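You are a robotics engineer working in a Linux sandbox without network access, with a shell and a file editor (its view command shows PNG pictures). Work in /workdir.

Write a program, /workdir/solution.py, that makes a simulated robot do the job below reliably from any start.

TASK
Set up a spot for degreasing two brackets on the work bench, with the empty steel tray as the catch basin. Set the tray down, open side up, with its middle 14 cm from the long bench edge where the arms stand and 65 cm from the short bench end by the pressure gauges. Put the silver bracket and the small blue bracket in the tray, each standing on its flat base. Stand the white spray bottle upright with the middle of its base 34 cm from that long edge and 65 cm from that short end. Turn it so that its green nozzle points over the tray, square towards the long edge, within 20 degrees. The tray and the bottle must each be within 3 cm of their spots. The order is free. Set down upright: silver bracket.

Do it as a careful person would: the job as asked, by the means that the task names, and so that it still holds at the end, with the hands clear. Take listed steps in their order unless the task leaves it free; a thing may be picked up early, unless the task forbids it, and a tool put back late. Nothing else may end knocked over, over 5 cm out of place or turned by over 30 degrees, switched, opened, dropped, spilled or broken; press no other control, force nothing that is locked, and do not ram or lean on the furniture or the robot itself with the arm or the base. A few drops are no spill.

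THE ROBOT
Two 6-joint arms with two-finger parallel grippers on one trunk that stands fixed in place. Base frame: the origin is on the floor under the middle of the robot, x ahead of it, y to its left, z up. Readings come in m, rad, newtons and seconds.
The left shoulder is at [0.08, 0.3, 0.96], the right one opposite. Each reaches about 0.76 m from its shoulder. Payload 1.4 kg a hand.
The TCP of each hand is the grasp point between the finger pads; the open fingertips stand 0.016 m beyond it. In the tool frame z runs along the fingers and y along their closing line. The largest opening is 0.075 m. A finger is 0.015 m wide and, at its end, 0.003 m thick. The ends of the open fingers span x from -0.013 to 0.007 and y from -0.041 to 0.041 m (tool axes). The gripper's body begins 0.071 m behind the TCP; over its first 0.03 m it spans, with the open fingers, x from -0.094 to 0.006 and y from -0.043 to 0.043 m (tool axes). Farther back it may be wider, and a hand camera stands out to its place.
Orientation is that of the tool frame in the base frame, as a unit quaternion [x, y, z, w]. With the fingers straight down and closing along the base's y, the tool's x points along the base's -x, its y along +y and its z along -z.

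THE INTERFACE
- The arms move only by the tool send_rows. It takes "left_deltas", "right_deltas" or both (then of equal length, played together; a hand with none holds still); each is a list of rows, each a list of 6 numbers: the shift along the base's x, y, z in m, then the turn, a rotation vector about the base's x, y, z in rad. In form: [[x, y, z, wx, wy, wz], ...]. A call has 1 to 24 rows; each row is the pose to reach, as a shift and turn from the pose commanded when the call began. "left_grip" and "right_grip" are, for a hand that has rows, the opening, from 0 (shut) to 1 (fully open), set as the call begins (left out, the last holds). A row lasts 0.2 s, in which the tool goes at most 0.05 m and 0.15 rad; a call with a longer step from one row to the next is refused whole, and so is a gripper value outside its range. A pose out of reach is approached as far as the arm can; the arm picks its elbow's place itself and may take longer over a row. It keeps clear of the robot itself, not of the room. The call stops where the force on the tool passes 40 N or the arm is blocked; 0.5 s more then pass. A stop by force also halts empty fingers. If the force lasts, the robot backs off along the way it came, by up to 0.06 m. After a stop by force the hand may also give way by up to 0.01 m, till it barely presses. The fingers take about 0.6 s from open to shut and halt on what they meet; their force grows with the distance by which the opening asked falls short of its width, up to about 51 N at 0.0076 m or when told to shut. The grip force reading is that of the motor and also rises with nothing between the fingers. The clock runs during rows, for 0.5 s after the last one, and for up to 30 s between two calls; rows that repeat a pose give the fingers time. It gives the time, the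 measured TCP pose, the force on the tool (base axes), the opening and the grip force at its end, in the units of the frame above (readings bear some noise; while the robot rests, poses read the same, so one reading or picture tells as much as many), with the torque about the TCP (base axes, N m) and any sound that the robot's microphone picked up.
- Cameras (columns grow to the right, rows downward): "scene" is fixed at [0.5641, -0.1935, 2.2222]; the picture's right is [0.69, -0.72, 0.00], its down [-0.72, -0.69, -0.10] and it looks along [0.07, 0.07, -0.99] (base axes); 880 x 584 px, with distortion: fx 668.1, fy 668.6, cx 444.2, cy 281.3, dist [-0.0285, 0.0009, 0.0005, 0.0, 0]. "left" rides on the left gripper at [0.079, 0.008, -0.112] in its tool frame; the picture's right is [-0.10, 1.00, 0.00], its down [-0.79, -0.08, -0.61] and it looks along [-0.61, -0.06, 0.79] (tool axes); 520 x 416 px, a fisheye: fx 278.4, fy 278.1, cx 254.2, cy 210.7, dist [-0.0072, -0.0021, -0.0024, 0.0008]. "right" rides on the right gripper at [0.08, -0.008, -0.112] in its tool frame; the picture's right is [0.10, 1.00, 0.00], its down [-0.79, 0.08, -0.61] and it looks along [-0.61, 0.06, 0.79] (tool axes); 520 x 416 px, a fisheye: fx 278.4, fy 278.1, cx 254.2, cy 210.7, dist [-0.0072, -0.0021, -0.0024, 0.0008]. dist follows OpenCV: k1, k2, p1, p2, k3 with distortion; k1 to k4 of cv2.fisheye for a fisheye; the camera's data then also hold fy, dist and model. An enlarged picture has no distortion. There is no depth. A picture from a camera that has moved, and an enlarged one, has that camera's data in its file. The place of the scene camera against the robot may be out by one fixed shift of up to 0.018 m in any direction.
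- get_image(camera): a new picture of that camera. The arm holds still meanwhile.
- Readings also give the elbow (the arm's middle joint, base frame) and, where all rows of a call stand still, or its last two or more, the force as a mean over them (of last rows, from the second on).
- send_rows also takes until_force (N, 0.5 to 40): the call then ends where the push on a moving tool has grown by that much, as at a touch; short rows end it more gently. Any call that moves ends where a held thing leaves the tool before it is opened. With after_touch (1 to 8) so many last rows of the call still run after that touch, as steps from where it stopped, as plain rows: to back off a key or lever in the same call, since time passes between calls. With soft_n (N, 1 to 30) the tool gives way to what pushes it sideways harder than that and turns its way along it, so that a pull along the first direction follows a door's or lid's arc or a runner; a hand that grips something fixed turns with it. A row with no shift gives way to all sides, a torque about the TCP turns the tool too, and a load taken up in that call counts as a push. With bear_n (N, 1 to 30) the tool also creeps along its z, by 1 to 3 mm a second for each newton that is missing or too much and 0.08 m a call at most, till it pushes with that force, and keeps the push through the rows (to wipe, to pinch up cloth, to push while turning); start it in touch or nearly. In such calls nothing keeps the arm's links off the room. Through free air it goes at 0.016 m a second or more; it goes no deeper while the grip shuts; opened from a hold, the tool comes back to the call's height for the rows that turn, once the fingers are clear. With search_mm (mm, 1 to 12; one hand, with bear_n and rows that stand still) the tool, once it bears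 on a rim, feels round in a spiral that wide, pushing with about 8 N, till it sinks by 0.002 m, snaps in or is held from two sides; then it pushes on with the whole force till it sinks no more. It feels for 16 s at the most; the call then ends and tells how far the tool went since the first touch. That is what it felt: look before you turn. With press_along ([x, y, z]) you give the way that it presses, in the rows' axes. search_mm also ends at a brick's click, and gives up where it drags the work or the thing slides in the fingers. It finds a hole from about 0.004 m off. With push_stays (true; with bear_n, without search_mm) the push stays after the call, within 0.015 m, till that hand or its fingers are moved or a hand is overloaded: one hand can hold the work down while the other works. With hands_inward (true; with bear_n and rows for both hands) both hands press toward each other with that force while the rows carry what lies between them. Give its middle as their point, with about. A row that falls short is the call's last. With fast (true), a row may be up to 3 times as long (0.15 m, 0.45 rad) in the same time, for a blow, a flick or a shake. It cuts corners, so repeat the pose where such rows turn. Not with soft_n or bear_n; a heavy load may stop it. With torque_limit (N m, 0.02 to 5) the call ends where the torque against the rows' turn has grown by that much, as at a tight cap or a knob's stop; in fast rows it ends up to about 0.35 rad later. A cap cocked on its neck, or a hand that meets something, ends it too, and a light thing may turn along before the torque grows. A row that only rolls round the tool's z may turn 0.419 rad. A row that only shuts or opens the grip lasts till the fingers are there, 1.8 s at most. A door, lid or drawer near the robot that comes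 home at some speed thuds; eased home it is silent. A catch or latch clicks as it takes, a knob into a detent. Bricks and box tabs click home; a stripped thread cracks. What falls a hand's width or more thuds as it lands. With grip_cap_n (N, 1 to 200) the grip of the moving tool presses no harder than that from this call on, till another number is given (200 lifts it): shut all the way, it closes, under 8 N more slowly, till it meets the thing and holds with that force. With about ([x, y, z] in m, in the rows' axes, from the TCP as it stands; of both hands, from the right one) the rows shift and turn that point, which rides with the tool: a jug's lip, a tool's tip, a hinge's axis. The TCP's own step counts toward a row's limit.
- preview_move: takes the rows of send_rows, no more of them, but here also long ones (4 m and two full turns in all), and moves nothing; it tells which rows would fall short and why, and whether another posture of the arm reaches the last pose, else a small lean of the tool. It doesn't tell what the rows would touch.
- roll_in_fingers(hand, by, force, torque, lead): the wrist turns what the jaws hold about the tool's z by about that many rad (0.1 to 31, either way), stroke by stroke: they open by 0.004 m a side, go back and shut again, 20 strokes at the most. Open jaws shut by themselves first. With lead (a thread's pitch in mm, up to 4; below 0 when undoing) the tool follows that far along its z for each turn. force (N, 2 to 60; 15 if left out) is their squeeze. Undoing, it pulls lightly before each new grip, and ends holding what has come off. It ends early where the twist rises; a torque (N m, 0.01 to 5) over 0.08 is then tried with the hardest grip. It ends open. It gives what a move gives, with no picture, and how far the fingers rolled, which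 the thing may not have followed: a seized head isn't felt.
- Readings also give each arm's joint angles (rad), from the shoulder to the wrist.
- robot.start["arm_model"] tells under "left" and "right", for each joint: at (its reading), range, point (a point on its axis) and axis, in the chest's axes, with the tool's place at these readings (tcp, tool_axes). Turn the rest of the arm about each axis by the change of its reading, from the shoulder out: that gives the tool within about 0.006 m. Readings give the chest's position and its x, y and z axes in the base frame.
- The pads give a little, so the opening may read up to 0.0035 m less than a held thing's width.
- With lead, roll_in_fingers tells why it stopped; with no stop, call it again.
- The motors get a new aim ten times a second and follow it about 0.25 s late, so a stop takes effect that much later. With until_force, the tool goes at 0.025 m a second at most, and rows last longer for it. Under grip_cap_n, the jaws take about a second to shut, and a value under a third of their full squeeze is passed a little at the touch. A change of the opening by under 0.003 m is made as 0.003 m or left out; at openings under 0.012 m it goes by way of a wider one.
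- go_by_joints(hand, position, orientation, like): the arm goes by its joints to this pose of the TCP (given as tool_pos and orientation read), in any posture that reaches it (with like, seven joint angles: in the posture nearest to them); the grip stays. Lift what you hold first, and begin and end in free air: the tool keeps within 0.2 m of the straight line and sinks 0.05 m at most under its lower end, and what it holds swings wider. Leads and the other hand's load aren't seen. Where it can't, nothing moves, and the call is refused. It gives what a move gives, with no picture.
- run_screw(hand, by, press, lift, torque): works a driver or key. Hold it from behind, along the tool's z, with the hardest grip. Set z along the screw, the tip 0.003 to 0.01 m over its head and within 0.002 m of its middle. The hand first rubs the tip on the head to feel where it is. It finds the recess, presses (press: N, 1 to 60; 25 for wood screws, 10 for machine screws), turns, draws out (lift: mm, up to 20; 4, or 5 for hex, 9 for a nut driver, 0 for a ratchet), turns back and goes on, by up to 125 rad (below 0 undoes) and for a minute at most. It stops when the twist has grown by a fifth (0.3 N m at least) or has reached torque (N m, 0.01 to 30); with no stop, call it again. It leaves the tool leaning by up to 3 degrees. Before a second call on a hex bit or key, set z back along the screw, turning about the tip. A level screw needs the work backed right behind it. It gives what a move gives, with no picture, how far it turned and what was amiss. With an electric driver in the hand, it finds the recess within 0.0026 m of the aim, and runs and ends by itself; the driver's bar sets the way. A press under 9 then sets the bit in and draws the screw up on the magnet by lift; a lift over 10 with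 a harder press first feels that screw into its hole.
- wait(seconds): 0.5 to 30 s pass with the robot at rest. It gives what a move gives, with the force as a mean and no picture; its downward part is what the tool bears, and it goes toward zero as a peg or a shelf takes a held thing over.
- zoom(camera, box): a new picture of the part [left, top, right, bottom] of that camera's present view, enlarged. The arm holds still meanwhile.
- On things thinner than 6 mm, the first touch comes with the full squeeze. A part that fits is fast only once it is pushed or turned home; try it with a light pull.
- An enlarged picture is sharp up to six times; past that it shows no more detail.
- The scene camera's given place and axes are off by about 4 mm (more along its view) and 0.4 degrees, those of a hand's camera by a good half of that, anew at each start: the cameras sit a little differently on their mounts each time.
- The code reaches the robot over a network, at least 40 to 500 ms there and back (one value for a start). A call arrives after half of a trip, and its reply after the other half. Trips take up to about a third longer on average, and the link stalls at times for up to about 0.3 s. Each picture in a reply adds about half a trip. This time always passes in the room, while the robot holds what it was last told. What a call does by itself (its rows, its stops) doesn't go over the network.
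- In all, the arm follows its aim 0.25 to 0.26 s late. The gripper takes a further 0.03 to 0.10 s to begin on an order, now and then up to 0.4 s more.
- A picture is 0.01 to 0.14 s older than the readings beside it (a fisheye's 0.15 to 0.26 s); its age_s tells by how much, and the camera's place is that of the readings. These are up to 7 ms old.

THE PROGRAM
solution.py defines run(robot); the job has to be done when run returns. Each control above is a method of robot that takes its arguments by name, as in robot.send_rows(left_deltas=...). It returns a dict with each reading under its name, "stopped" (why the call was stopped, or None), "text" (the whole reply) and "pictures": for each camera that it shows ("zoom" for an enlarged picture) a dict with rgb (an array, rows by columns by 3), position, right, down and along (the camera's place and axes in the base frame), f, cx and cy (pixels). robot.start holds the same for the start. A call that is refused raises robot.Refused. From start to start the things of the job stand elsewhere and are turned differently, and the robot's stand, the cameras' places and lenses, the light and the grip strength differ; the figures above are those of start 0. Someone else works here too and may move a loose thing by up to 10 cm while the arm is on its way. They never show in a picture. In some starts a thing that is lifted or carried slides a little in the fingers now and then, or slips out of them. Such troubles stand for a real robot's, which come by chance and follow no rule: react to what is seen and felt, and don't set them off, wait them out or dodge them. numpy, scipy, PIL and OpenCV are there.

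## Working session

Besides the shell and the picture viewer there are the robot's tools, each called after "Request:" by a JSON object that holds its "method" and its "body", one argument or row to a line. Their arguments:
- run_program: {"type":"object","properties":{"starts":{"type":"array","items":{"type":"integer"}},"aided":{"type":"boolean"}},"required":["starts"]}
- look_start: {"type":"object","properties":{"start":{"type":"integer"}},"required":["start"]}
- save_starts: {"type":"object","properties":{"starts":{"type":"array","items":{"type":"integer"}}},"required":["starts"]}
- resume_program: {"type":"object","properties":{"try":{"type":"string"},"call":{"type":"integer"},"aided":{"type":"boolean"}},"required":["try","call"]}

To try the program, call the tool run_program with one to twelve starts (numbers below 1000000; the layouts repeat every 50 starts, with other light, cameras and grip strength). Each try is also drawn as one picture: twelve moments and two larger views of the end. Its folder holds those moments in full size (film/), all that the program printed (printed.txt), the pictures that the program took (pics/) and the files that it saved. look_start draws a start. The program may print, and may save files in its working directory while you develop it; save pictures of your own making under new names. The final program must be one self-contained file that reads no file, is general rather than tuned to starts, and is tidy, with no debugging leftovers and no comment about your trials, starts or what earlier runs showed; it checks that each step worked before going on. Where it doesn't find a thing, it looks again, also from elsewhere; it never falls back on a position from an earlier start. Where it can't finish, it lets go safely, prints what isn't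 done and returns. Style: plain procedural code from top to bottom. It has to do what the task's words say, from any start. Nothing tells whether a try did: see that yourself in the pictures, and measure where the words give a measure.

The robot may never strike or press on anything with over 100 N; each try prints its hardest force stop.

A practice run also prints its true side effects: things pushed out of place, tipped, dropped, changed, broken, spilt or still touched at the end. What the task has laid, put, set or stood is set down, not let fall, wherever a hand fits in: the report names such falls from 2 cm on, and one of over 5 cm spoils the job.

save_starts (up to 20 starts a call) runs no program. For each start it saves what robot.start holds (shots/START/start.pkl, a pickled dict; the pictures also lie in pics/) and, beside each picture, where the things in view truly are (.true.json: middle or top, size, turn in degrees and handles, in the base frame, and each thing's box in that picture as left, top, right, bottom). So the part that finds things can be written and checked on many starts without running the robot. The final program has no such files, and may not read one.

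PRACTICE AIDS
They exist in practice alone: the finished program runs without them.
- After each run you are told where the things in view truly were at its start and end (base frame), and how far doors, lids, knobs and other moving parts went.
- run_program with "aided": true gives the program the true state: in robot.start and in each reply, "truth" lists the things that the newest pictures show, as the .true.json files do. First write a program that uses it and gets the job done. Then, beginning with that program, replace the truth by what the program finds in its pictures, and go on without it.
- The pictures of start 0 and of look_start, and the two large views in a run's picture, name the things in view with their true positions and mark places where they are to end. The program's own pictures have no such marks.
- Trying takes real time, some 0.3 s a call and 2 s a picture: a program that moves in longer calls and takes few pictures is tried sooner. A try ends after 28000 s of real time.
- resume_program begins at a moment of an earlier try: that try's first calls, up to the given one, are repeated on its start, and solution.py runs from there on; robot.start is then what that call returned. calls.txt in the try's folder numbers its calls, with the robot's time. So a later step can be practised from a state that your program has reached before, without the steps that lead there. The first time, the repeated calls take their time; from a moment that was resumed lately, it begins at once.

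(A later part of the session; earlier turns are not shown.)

View /workdir/dev/sheet0.jpg

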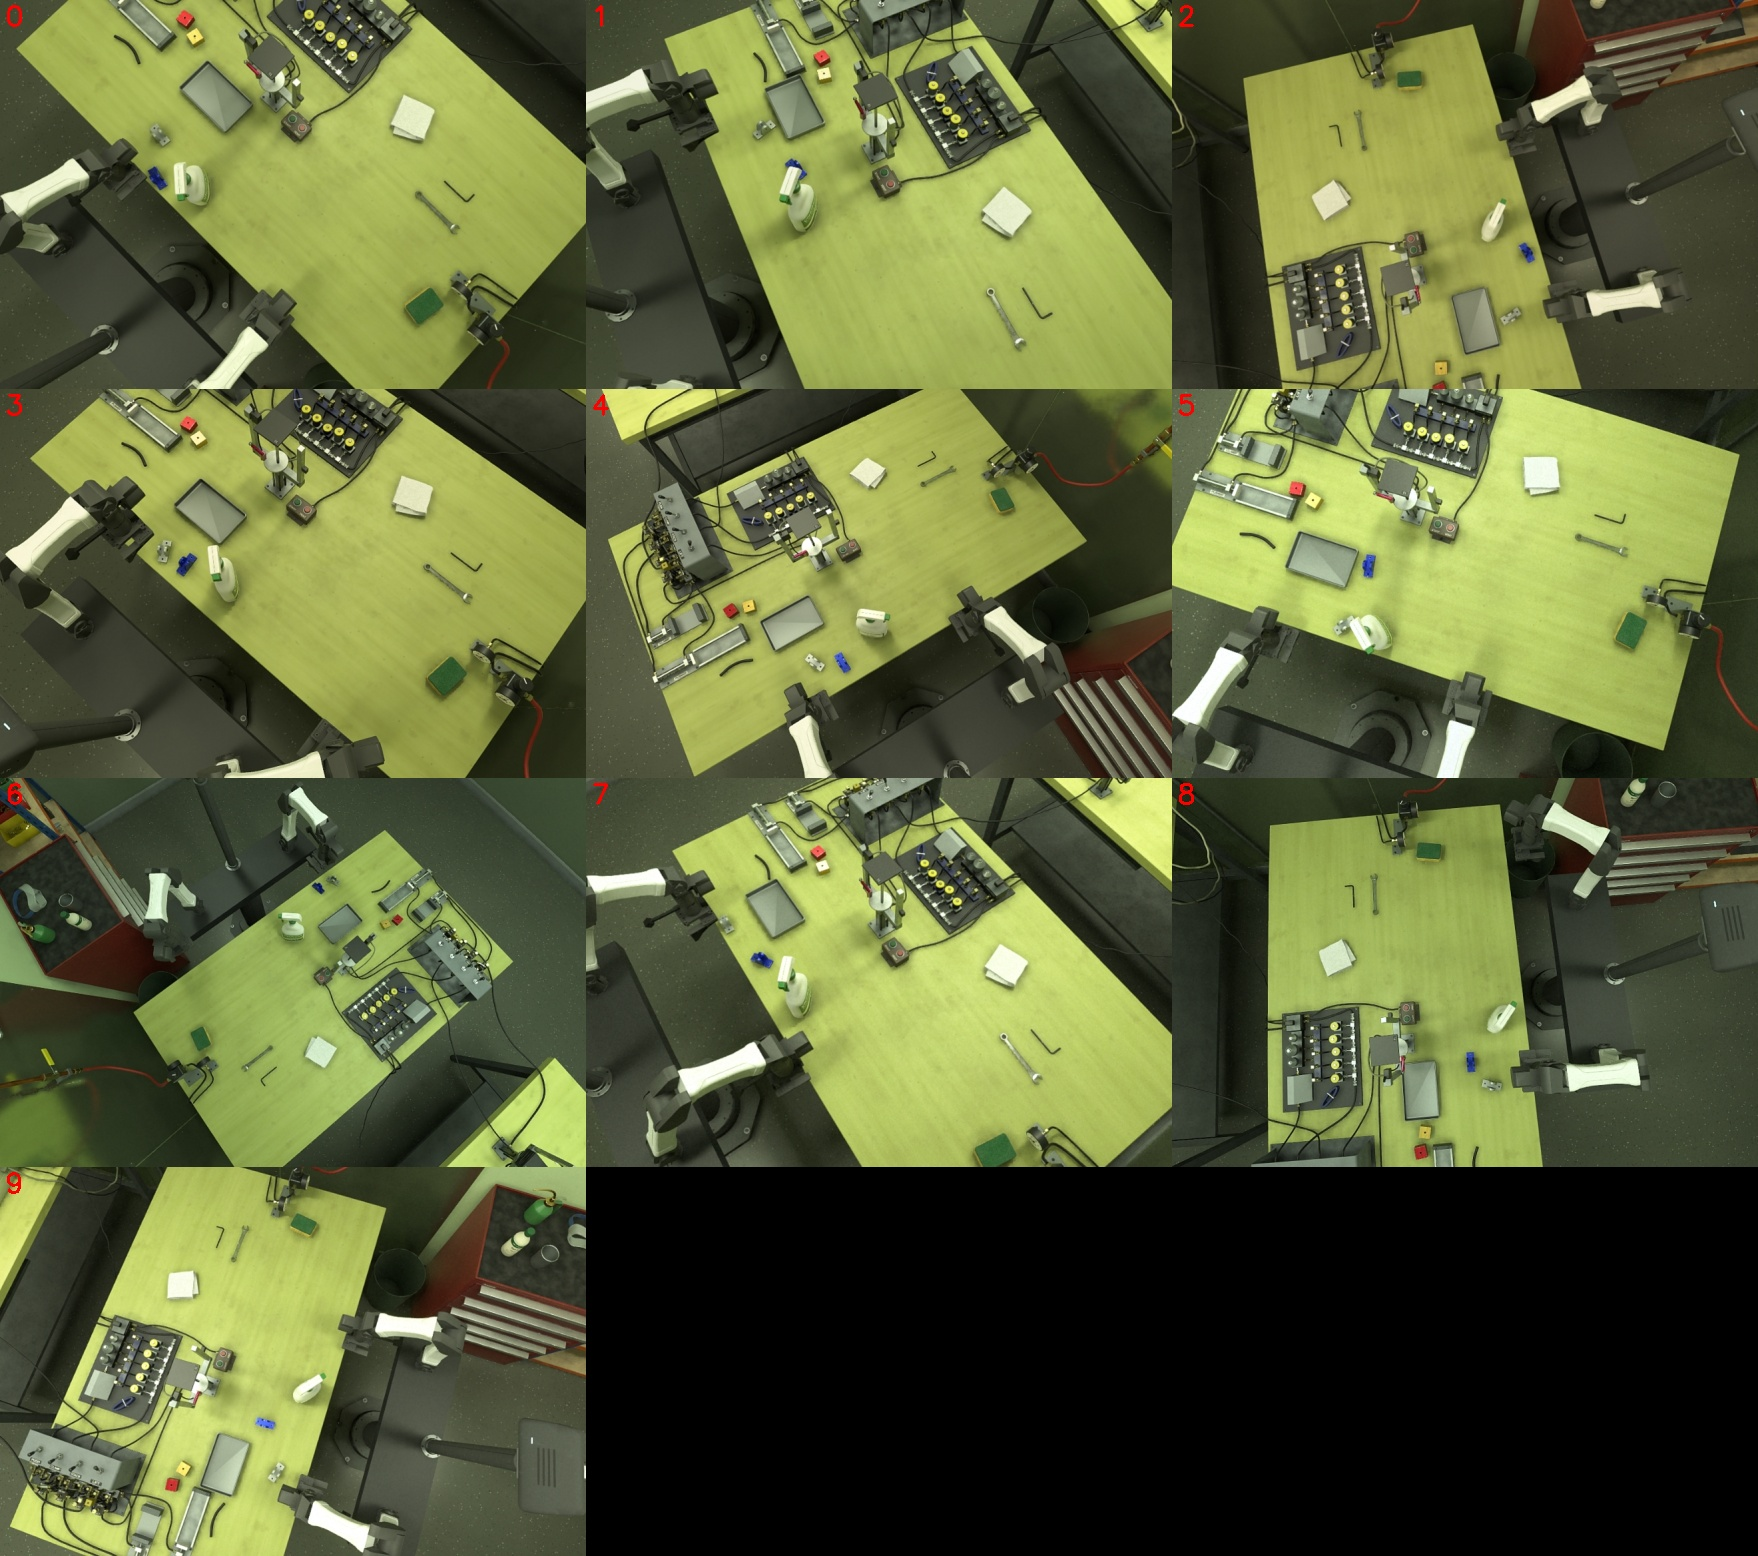

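View /workdir/dev/sheet10.jpg

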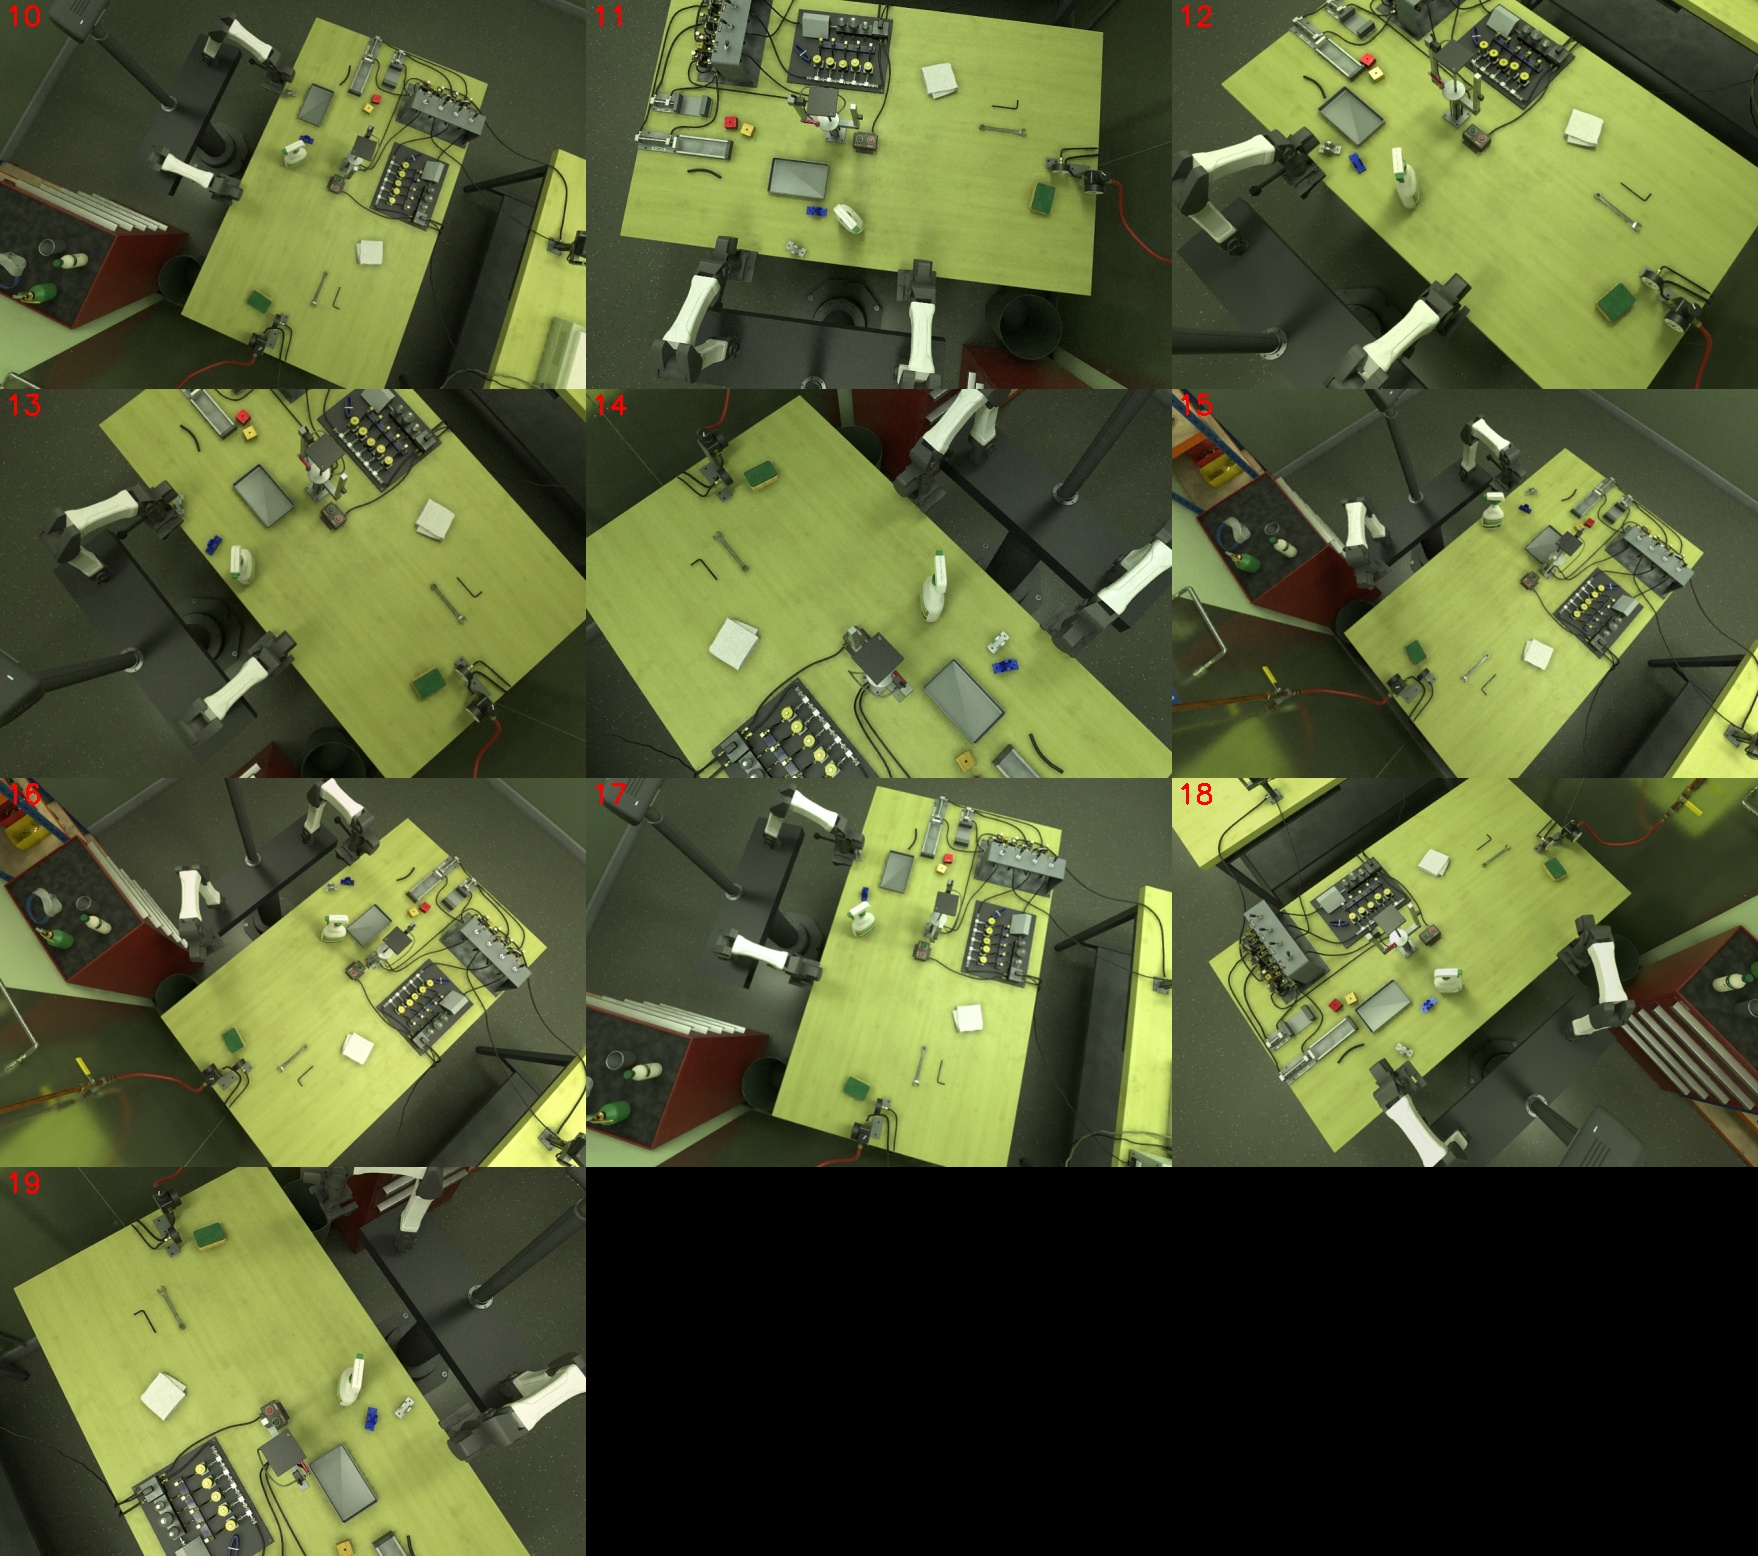

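```bash
cd /workdir; cat > dev/kin.py <<'E'
import numpy as np, pickle
from scipy.spatial.transform import Rotation as Rot
def rv(v): return Rot.from_rotvec(v).as_matrix()
def fk(m,q,chest=np.array([0,0,0.96])):
    R=np.eye(3); t=np.zeros(3); pts=[];axs=[]
    for i in range(7):
        a=np.array(m['axis'][i]); p=np.array(m['point'][i])
        pts.append(R@p+t+chest); axs.append(R@a)
        if np.linalg.norm(a)<.5: continue
        Ri=rv(a/np.linalg.norm(a)*(q[i]-m['at'][i]))
        t=t+R@(p-Ri@p); R=R@Ri
    return R@np.array(m['tcp'])+t+chest, R@np.array(m['tool_axes']).T, np.array(pts),np.array(axs)
if __name__=='__main__':
    np.set_printoptions(precision=4,suppress=True)
    for i in (0,1,5,24):
        s=pickle.load(open(f'shots/{i}/start.pkl','rb'))
        for h in ('left','right'):
            m=s['arm_model'][h]
            p,R,pts,ax=fk(m,[0,0,0,np.pi/2,0,np.pi/2,0])
            print(i,h,p,R.round(3).tolist()); 
            if i<2: print(np.c_[pts,ax])
E
python3 dev/kin.py
```

```text
0 left [0.5653 0.3    1.2399] [[-0.0, -0.0, 1.0], [-0.0, 1.0, 0.0], [-1.0, -0.0, -0.0]]
[[ 0.06    0.3     0.9191  0.      0.     -1.    ]
 [ 0.08    0.3     0.96   -0.      1.      0.    ]
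 [ 0.08    0.3     0.96    0.      0.      0.    ]
 [ 0.08    0.3     1.224  -0.      1.      0.    ]
 [ 0.325   0.3     1.284  -0.      1.     -0.    ]
 [ 0.399   0.3001  1.3235  0.0001  0.      1.    ]
 [ 0.4343  0.3     1.284  -1.     -0.      0.0001]]
0 right [ 0.5653 -0.3     1.2399] [[-0.0, 0.0, 1.0], [0.0, 1.0, -0.0], [-1.0, 0.0, -0.0]]
[[ 0.06   -0.3     0.9191  0.      0.      1.    ]
 [ 0.08   -0.3     0.96    0.0001  1.      0.    ]
 [ 0.08   -0.3     0.96    0.      0.      0.    ]
 [ 0.08   -0.3     1.224   0.0001  1.     -0.    ]
 [ 0.325  -0.3     1.284   0.0001  1.     -0.    ]
 [ 0.399  -0.3001  1.3235 -0.0001 -0.     -1.    ]
 [ 0.4343 -0.3     1.284   1.     -0.0002 -0.0001]]
1 left [0.5653 0.3    1.24  ] [[0.0, 0.0, 1.0], [-0.0, 1.0, -0.0], [-1.0, -0.0, 0.0]]
[[ 0.06    0.3     0.9191  0.      0.     -1.    ]
 [ 0.08    0.3     0.96   -0.      1.      0.    ]
 [ 0.08    0.3     0.96    0.      0.      0.    ]
 [ 0.08    0.3     1.224  -0.      1.     -0.    ]
 [ 0.325   0.3     1.284  -0.      1.     -0.    ]
 [ 0.399   0.3     1.3235 -0.     -0.      1.    ]
 [ 0.4343  0.3     1.2839 -1.      0.     -0.    ]]
1 right [ 0.5653 -0.3     1.24  ] [[-0.0, -0.0, 1.0], [0.0, 1.0, 0.0], [-1.0, 0.0, 0.0]]
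[[ 0.06   -0.3     0.9191  0.      0.      1.    ]
 [ 0.08   -0.3     0.96   -0.      1.      0.    ]
 [ 0.08   -0.3     0.96    0.      0.      0.    ]
 [ 0.08   -0.2999  1.224  -0.      1.     -0.    ]
 [ 0.325  -0.3     1.284  -0.      1.      0.    ]
 [ 0.399  -0.3     1.3236 -0.      0.0001 -1.    ]
 [ 0.4343 -0.3     1.2841  1.      0.0001  0.    ]]
5 left [0.5653 0.3    1.2399] [[-0.0, -0.0, 1.0], [-0.0, 1.0, -0.0], [-1.0, -0.0, -0.0]]
5 right [ 0.5653 -0.3001  1.24  ] [[-0.0, 0.0, 1.0], [0.0, 1.0, -0.0], [-1.0, -0.0, -0.0]]
24 left [0.5654 0.3    1.2399] [[-0.0, -0.0, 1.0], [-0.0, 1.0, -0.0], [-1.0, 0.0, -0.0]]
24 right [ 0.5653 -0.3     1.2401] [[0.0, -0.0, 1.0], [-0.0, 1.0, 0.0], [-1.0, -0.0, 0.0]]
```

```bash
cd /workdir; cat > solution.py <<'E'
import numpy as np, pickle
from scipy.spatial.transform import Rotation as Rot
def project(c,P):
    d=np.atleast_2d(P)-c['position']; x=d@c['right']; y=d@c['down']; z=d@c['along']
    a,b=x/z,y/z; r2=a*a+b*b; k=c['dist']
    s=1+k[0]*r2+k[1]*r2*r2
    return np.c_[c['f']*a*s+c['cx'],c['fy']*b*s+c['cy']]
def frame(z,x):
    z=np.array(z,float);z/=np.linalg.norm(z);x=np.array(x,float);x-=z*(x@z);x/=np.linalg.norm(x)
    return np.c_[x,np.cross(z,x),z]
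def run(robot):
    s=robot.start; log=[]
    T={t['name']:t for t in (s['truth'] if isinstance(s['truth'],list) else s['truth']['things'])}
    print(type(s['truth']))
    cam=s['pictures']['scene']
    for n,h in (('plain bracket',35),('small blue bracket',35),('spray bottle',60),('steel parts tray',70)):
        u,v=project(cam,T[n]['centre'])[0]
        r=robot.zoom(camera='scene',box=[int(u-h*1.5),int(v-h),int(u+h*1.5),int(v+h)]); log.append(r)
    print(r['text']); print({k:(v if k!='rgb' else v.shape) for k,v in r['pictures']['zoom'].items()}, list(r))
    def go(h,p,R):
        try:
            r=robot.go_by_joints(hand=h,position=list(map(float,p)),orientation=Rot.from_matrix(R).as_quat().tolist()); log.append(r)
            print(r['text'])
        except robot.Refused as e: print('refused',e)
    r=robot.send_rows(left_deltas=[[-0.0,0,0.04*i,0,0,0] for i in range(1,6)],right_deltas=[[0,0,0.04*i,0,0,0] for i in range(1,6)]); log.append(r)
    print(r['text'],list(r),list(r['pictures']))
    go('right',[0.40,-0.08,1.10],frame([.5,.8,-.5],[0,0,-1]))
    log.append(robot.get_image(camera='right'))
    go('right',[0.55,-0.12,1.08],frame([.5,.8,-.7],[0,0,-1]))
    log.append(robot.get_image(camera='right'))
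    go('right',[0.30,0.0,1.2],frame([.25,1,-.5],[0,0,-1]))
    log.append(robot.get_image(camera='right'))
    log.append(robot.get_image(camera='left'))
    go('right',[0.30,-0.3,1.1],frame([.3,0,-1],[-1,0,0]))
    go('left',[0.47,0.3,1.0],frame([.4,0,-1],[-1,0,0]))
    log.append(robot.get_image(camera='left'))
    log.append(robot.zoom(camera='left',box=[130,100,390,308]))
    print({k:(v if k!='rgb' else v.shape) for k,v in log[-1]['pictures']['zoom'].items()})
    r=robot.preview_move(left_deltas=[[0.3,0,0,0,0,0]]); print(r)
    pickle.dump(log,open('log.pkl','wb'))
E
```

```text
(no output)
```

Request:
{"method": "run_program", "body": {
  "starts": [0],
  "aided": true
}}

```text
start 0: the program ran to its end; ended at 11 s after 17 calls; force stops 0; side effects: none; picture: runs/004_start0/film.png
truly, at the start (base frame, m): steel parts tray middle [0.709, 0.271, 0.911], turned -90.0 degrees; work bench front top [0.51, 0.02, 0.9], turned -90.0 degrees; plain bracket middle [0.506, 0.311, 0.919], turned 83.0 degrees; parts tray top [0.709, 0.271, 0.903], turned -90.0 degrees; small blue bracket middle [0.41, 0.221, 0.919], turned -102.0 degrees; spray bottle middle [0.479, 0.105, 1.035], turned 50.0 degrees; work bench top [0.9, -0.33, 0.9], turned -90.0 degrees; spray bottle trigger middle [0.456, 0.077, 1.125], turned to -0.0 degrees (shut 0.0, open 20.0); hose offcut middle [0.625, 0.58, 0.905], turned -90.0 degrees
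truly, at the end (base frame, m): steel parts tray middle [0.709, 0.271, 0.911], turned -90.0 degrees; work bench front top [0.51, 0.02, 0.9], turned -90.0 degrees; plain bracket middle [0.506, 0.311, 0.919], turned 83.0 degrees; parts tray top [0.709, 0.271, 0.903], turned -90.0 degrees; small blue bracket middle [0.41, 0.221, 0.919], turned -102.0 degrees; spray bottle middle [0.479, 0.105, 1.035], turned 50.0 degrees; work bench top [0.9, -0.33, 0.9], turned -90.0 degrees; spray bottle trigger middle [0.456, 0.077, 1.125], turned to -0.0 degrees (shut 0.0, open 20.0); hose offcut middle [0.625, 0.58, 0.905], turned -90.0 degrees; spacer block middle [0.795, 0.45, 0.912], turned -102.0 degrees; spacer block middle [0.815, 0.515, 0.912], turned -82.0 degrees; air start button middle [0.816, 0.052, 0.938], slid to -0.0 (shut 0.0, open 0.003); lift platen middle [0.835, 0.141, 1.181], slid to 0.1 (shut 0.0, open 0.1)
truly, parts that move: spray bottle trigger turns from 0 (shut) to 20 (open) degrees: -0 at the start, -0 to -0 on the way, -0 at the end; air vent button slides from 0 (shut) to 3 (open) mm: -0 at the start, -0 to -0 on the way, -0 at the end; air start button slides from 0 (shut) to 3 (open) mm: -0 at the start, -0 to -0 on the way, -0 at the end; lift platen slides from 0 (shut) to 100 (open) mm: 100 at the start, 100 to 100 on the way, 100 at the end
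-0.0001, 0.9601]
chest axes: [[1.0, 0.0, 0.0], [0.0, 1.0, 0.0], [0.0, 0.0, 1.0]]
{'position': array([0.3515, 0.3078, 1.073 ]), 'right': array([0.093 , 0.995 , 0.0362]), 'down': array([ 0.5098, -0.0789,  0.8566]), 'along': array([ 0.8552, -0.0612, -0.5146]), 'f': 483.1, 'cx': 246.0, 'cy': 274.8, 'age_s': 0.206, 'rgb': (520, 520, 3)}
{'stopped': None, 'text': 'left hand would fall short: row 1 (row 1: joint 4 at its end (1 is at the shoulder); short by 0.206 m and 0.0 rad; no clear posture reaches the last pose from here)', 'left hand would fall short': 'row 1 (row 1: joint 4 at its end (1 is at the shoulder); short by 0.206 m and 0.0 rad; no clear posture reaches the last pose from here)', 'truth': [{'name': 'steel parts tray', 'centre': [0.709, 0.271, 0.911], 'size': [0.2, 0.125, 0.022], 'yaw': -90.0, 'tilt': 0, 'foot_top_z': [0.9, 0.922]}, {'name': 'work bench front', 'top': [0.51, 0.02, 0.9], 'size': [1.52, 0.23], 'yaw': -90.0}, {'name': 'plain bracket', 'centre': [0.506, 0.311, 0.919], 'size': [0.07, 0.028, 0.038], 'yaw': 83.0, 'tilt': 0, 'foot_top_z': [0.9, 0.938]}, {'name': 'parts tray', 'top': [0.709, 0.271, 0.903], 'size': [0.188, 0.114], 'yaw': -90.0}, {'name': 'small blue bracket', 'centre': [0.41, 0.221, 0.919], 'size': [0.07, 0.028, 0.038], 'yaw': -102.0, 'tilt': 0, 'foot_top_z': [0.9, 0.938]}, {'name': 'spray bottle', 'centre': [0.479, 0.105, 1.035], 'size': [0.111, 0.058, 0.27], 'yaw': 50.0, 'tilt': 0, 'foot_top_z': [0.9, 1.17]}, {'name': 'work bench', 'top': [0.9, -0.33, 0.9], 'size': [0.54, 0.48], 'yaw': -90.0}, {'name': 'spray bottle trigger', 'centre': [0.456, 0.077, 1.125], 'handles': [[0.451, 0.072, 1.12]], 'moves': 'turns', 'axis': [0.77, -0.64, 0.0], 'pivot': [0.459, 0.08, 1.148], 'now': -0.0, 'shut_open': [0.0, 20.0]}, {'name': 'hose offcut', 'centre':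 [0.625, 0.58, 0.905], 'size': [0.134, 0.033, 0.013], 'yaw': -90.0, 'tilt': 0, 'foot_top_z': [0.898, 0.912]}, {'name': 'spacer block', 'centre': [0.795, 0.45, 0.912], 'size': [0.04, 0.04, 0.025], 'yaw': -102.0, 'tilt': 0, 'foot_top_z': [0.9, 0.925]}, {'name': 'spacer block', 'centre': [0.815, 0.515, 0.912], 'size': [0.04, 0.04, 0.025], 'yaw': -82.0, 'tilt': 0, 'foot_top_z': [0.9, 0.925]}, {'name': 'air start button', 'centre': [0.816, 0.052, 0.938], 'moves': 'slides', 'axis': [0.0, 0.0, -1.0], 'now': -0.0, 'shut_open': [0.0, 0.003]}, {'name': 'lift platen', 'centre': [0.835, 0.141, 1.181], 'moves': 'slides', 'axis': [0.0, 0.0, 1.0], 'now': 0.1, 'shut_open': [0.0, 0.1]}], 'pictures': {}}
```

```bash
cd /workdir; ls runs/004_start0 runs/004_start0/pics; cat runs/004_start0/calls.txt | cut -c1-200; head -c 5000 runs/004_start0/printed.txt
cat > dev/sheet.py <<'E'
import sys, cv2, numpy as np, os
out=sys.argv[1]; cols=int(sys.argv[2]); W=int(sys.argv[3]); fs=sys.argv[4:]
ims=[]
for f in fs:
    m=cv2.imread(f); m=cv2.resize(m,(W,int(m.shape[0]*W/m.shape[1])),interpolation=cv2.INTER_AREA if m.shape[1]>W else cv2.INTER_CUBIC)
    cv2.putText(m,os.path.basename(f)[:-4],(3,14),0,0.45,(0,0,255),1); ims.append(m)
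rows=[]
for i in range(0,len(ims),cols):
    r=ims[i:i+cols]; H=max(m.shape[0] for m in r)
    r=[cv2.copyMakeBorder(m,0,H-m.shape[0],0,0,0) for m in r]+[np.zeros((H,W,3),np.uint8)]*(cols-len(r))
    rows.append(np.hstack(r))
cv2.imwrite(out,np.vstack(rows))
E
```

```text
runs/004_start0:
calls.txt
film
film.png
log.pkl
pics
printed.txt
solution.py

runs/004_start0/pics:
000_left.json
000_left.png
000_right.json
000_right.png
000_scene.json
000_scene.png
001_zoom.json
001_zoom.png
002_zoom.json
002_zoom.png
003_zoom.json
003_zoom.png
004_zoom.json
004_zoom.png
007_right.json
007_right.png
010_right.json
010_right.png
012_right.json
012_right.png
013_left.json
013_left.png
016_left.json
016_left.png
017_zoom.json
017_zoom.png
1 0.2 s zoom
2 0.4 s zoom
3 0.7 s zoom
4 1.0 s zoom
5 2.6 s send_rows
6 3.8 s go_by_joints
7 4.0 s get_image
8 5.5 s go_by_joints
9 5.7 s get_image
10 7.1 s go_by_joints
11 7.3 s get_image
12 7.5 s get_image
13 8.9 s go_by_joints
14 10.0 s go_by_joints
15 10.2 s get_image
16 10.5 s zoom
17 10.7 s preview_move
<class 'list'>
4.11 times; it has an f, cx and cy of its own
{'position': array([ 0.5641, -0.1935,  2.2222]), 'right': array([ 0.6933, -0.7207,  0.    ]), 'down': array([-0.7169, -0.6897, -0.1017]), 'along': array([ 0.0733,  0.0705, -0.9948]), 'f': 2744.5, 'cx': 920.1, 'cy': 885.5, 'age_s': 0.047, 'rgb': (580, 880, 3)} ['stopped', 'text', '4.11 times; it has an f, cx and cy of its own', 'truth', 'pictures']
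time_s: 2.6
left_tool_pos: [0.3059, 0.2996, 1.0337]
left_orientation: [0.004, 1.0, 0.003, 0.004]
left_contact_force: [-3.9, -0.2, -2.4]
left_ft_torque: [0.01, -0.04, -0.03]
left_gripper_width: 0.075
left_gripper_force: 0.1
left_joint angles: [0.005, 0.08, 0.0, 1.525, 1.527, 1.578, -0.003]
left_elbow: [0.101, 0.3001, 1.223]
left hand out of reach, approached as far as the arm can: row 4 (row 4: joint 4 at its end (1 is at the shoulder); short by 0.012 m and 0.0 rad)
right_tool_pos: [0.3083, -0.2985, 1.0354]
right_orientation: [-0.004, 1.0, 0.003, 0.011]
right_contact_force: [-3.3, -0.1, -3.1]
right_ft_torque: [0.02, -0.12, 0.0]
right_gripper_width: 0.075
right_gripper_force: 0.1
right_joint angles: [0.003, 0.075, 0.0, 1.522, 1.52, 1.566, -0.005]
right_elbow: [0.1, -0.2999, 1.2232]
right hand out of reach, approached as far as the arm can: row 4 (row 4: joint 4 at its end (1 is at the shoulder); short by 0.008 m and 0.0 rad)
left joints allow a turn about the tool's z of: [2.094, -2.094]
right joints allow a turn about the tool's z of: [2.094, -2.094]
chest position: [0.0, -0.0001, 0.9601]
chest axes: [[1.0, 0.0, 0.0], [0.0, 1.0, 0.0], [0.0, 0.0, 1.0]] ['stopped', 'text', 'time_s', 'left_tool_pos', 'left_orientation', 'left_contact_force', 'left_ft_torque', 'left_gripper_width', 'left_gripper_force', 'left_joint angles', 'left_elbow', 'left hand out of reach, approached as far as the arm can', 'right_tool_pos', 'right_orientation', 'right_contact_force', 'right_ft_torque', 'right_gripper_width', 'right_gripper_force', 'right_joint angles', 'right_elbow', 'right hand out of reach, approached as far as the arm can', "left joints allow a turn about the tool's z of", "right joints allow a turn about the tool's z of", 'chest position', 'chest axes', 'truth', 'pictures'] []
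time_s: 3.8
left_tool_pos: [0.306, 0.2997, 1.0338]
left_orientation: [0.004, 1.0, 0.003, 0.004]
left_contact_force: [-3.2, 1.1, -2.2]
left_ft_torque: [0.0, -0.05, -0.06]
left_gripper_width: 0.075
left_gripper_force: 0.0
left_joint angles: [0.005, 0.08, 0.0, 1.525, 1.527, 1.578, -0.003]
left_elbow: [0.101, 0.3001, 1.223]
right_tool_pos: [0.4024, -0.0806, 1.0995]
right_orientation: [-0.41, 0.753, 0.25, 0.45]
right_contact_force: [4.0, 0.6, 3.3]
right_ft_torque: [-0.05, 0.11, -0.1]
right_gripper_width: 0.075
right_gripper_force: 0.1
right_joint angles: [0.389, -0.131, 0.0, 1.801, 0.478, 1.035, -0.314]
right_elbow: [0.0471, -0.305, 1.222]
chest position: [0.0, -0.0001, 0.9601]
chest axes: [[1.0, 0.0, 0.0], [0.0, 1.0, 0.0], [0.0, 0.0, 1.0]]
time_s: 5.5
left_tool_pos: [0.3061, 0.2996, 1.0338]
left_orientation: [0.004, 1.0, 0.003, 0.004]
left_contact_force: [-3.2, 0.3, -2.3]
left_ft_torque: [-0.01, -0.02, 0.01]
left_gripper_width: 0.075
left_gripper_force: 0.0
left_joint angles: [0.005, 0.08, 0.0, 1.525, 1.527, 1.578, -0.003]
left_elbow: [0.101, 0.3001, 1.223]
right_tool_pos: [0.5491, -0.1202, 1.0796]
right_orientation: [-0.43, 0.783, 0.215, 0.396]
right_contact_force: [-8.8, -0.7, -4.8]
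right_ft_torque: [-0.04, -0.01, -0.04]
right_gripper_width: 0.075
right_gripper_force: 0.1
right_joint angles: [0.206, 0.51, 0.0, 0.988, 0.885, 0.96, -0.55]
right_elbow: [0.2059, -0.2699, 1.1901]
chest position: [0.0, -0.0001, 0.9601]
chest axes: [[1.0, 0.0, 0.0], [0.0, 1.0, 0.0], [0.0, 0.0, 1.0]]
time_s: 7.1
left_tool_pos: [0.3061, 0.2996, 1.0338]
left_orientation: [0.004, 1.0, 0.003, 0.004]
left_contact_force: [-2.7, -0.2, -1.2]
left_ft_torque: [-0.01, -0.04, -0.02]
left_gripper_width: 0.075
left_gripper_force: 0.0
left_joint angles: [0.005, 0.08, 0.0, 1.525, 1.527, 1.578, -0.003]
left_elbow: [0.101, 0.3001, 1.223]
right_tool_pos: [0.2982, -0.0021, 1.2104]
right_orientation: [-0.524, 0.66, 0.329, 0.427]
right_contact_force: [-0.7, -1.2, 2.0]
right_ft_torque: [0.05, -0.01, 0.08]
right_gripper_width: 0.075
right_gripper_force: 0.0
right_joint angles: [0.691, -0.119, 0.0, 1.367, 0.843, 1.002, -0.314]
right_elbow: [0.051, -0.3071, 1.2219]
chest position: [0.0, -0.0001, 0.9601]
chest axes: [[1.0, -0.0001, 0.0], [0.0001, 1.0, 0.0], [0.0, 0.0, 1.0]]
time_s: 8.9
left_tool_pos: [0.3062, 0.2995, 1.0339]
left_orientation: [0.004, 1.0, 0.003, 0.004]
left_contact_force: [-3.2, -0.5, -1.8]
left_ft_torque: [0.04, 0.01, -0.03]
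left_gripper_width: 0.075
left_gripper_force: 0.0
left_joint angles: [0.007, 0.08, 0.0, 1.525, 1.527, 1.578, -0.003]
left_elbow: [0.101, 0.3001, 1.223]
right_tool_pos: [0.3025, -0.2997, 1.1003]
right_orientation: [-0.008, 0.989, -0.001, 0.15]
right_contact_force: [1.3, 0.6, 1.9]
right_ft_torque: [0.02, -0.05, 0.04]
right_gripper_width: 0.075
right_gripper_f
```

```bash
cd /workdir; P=runs/004_start0/pics; python3 dev/sheet.py dev/a.jpg 2 700 $P/00[1-4]_zoom.png; python3 dev/sheet.py dev/b.jpg 3 600 $P/007_right.png $P/010_right.png $P/012_right.png $P/013_left.png $P/016_left.png $P/017_zoom.png
```

```text
(no output)
```

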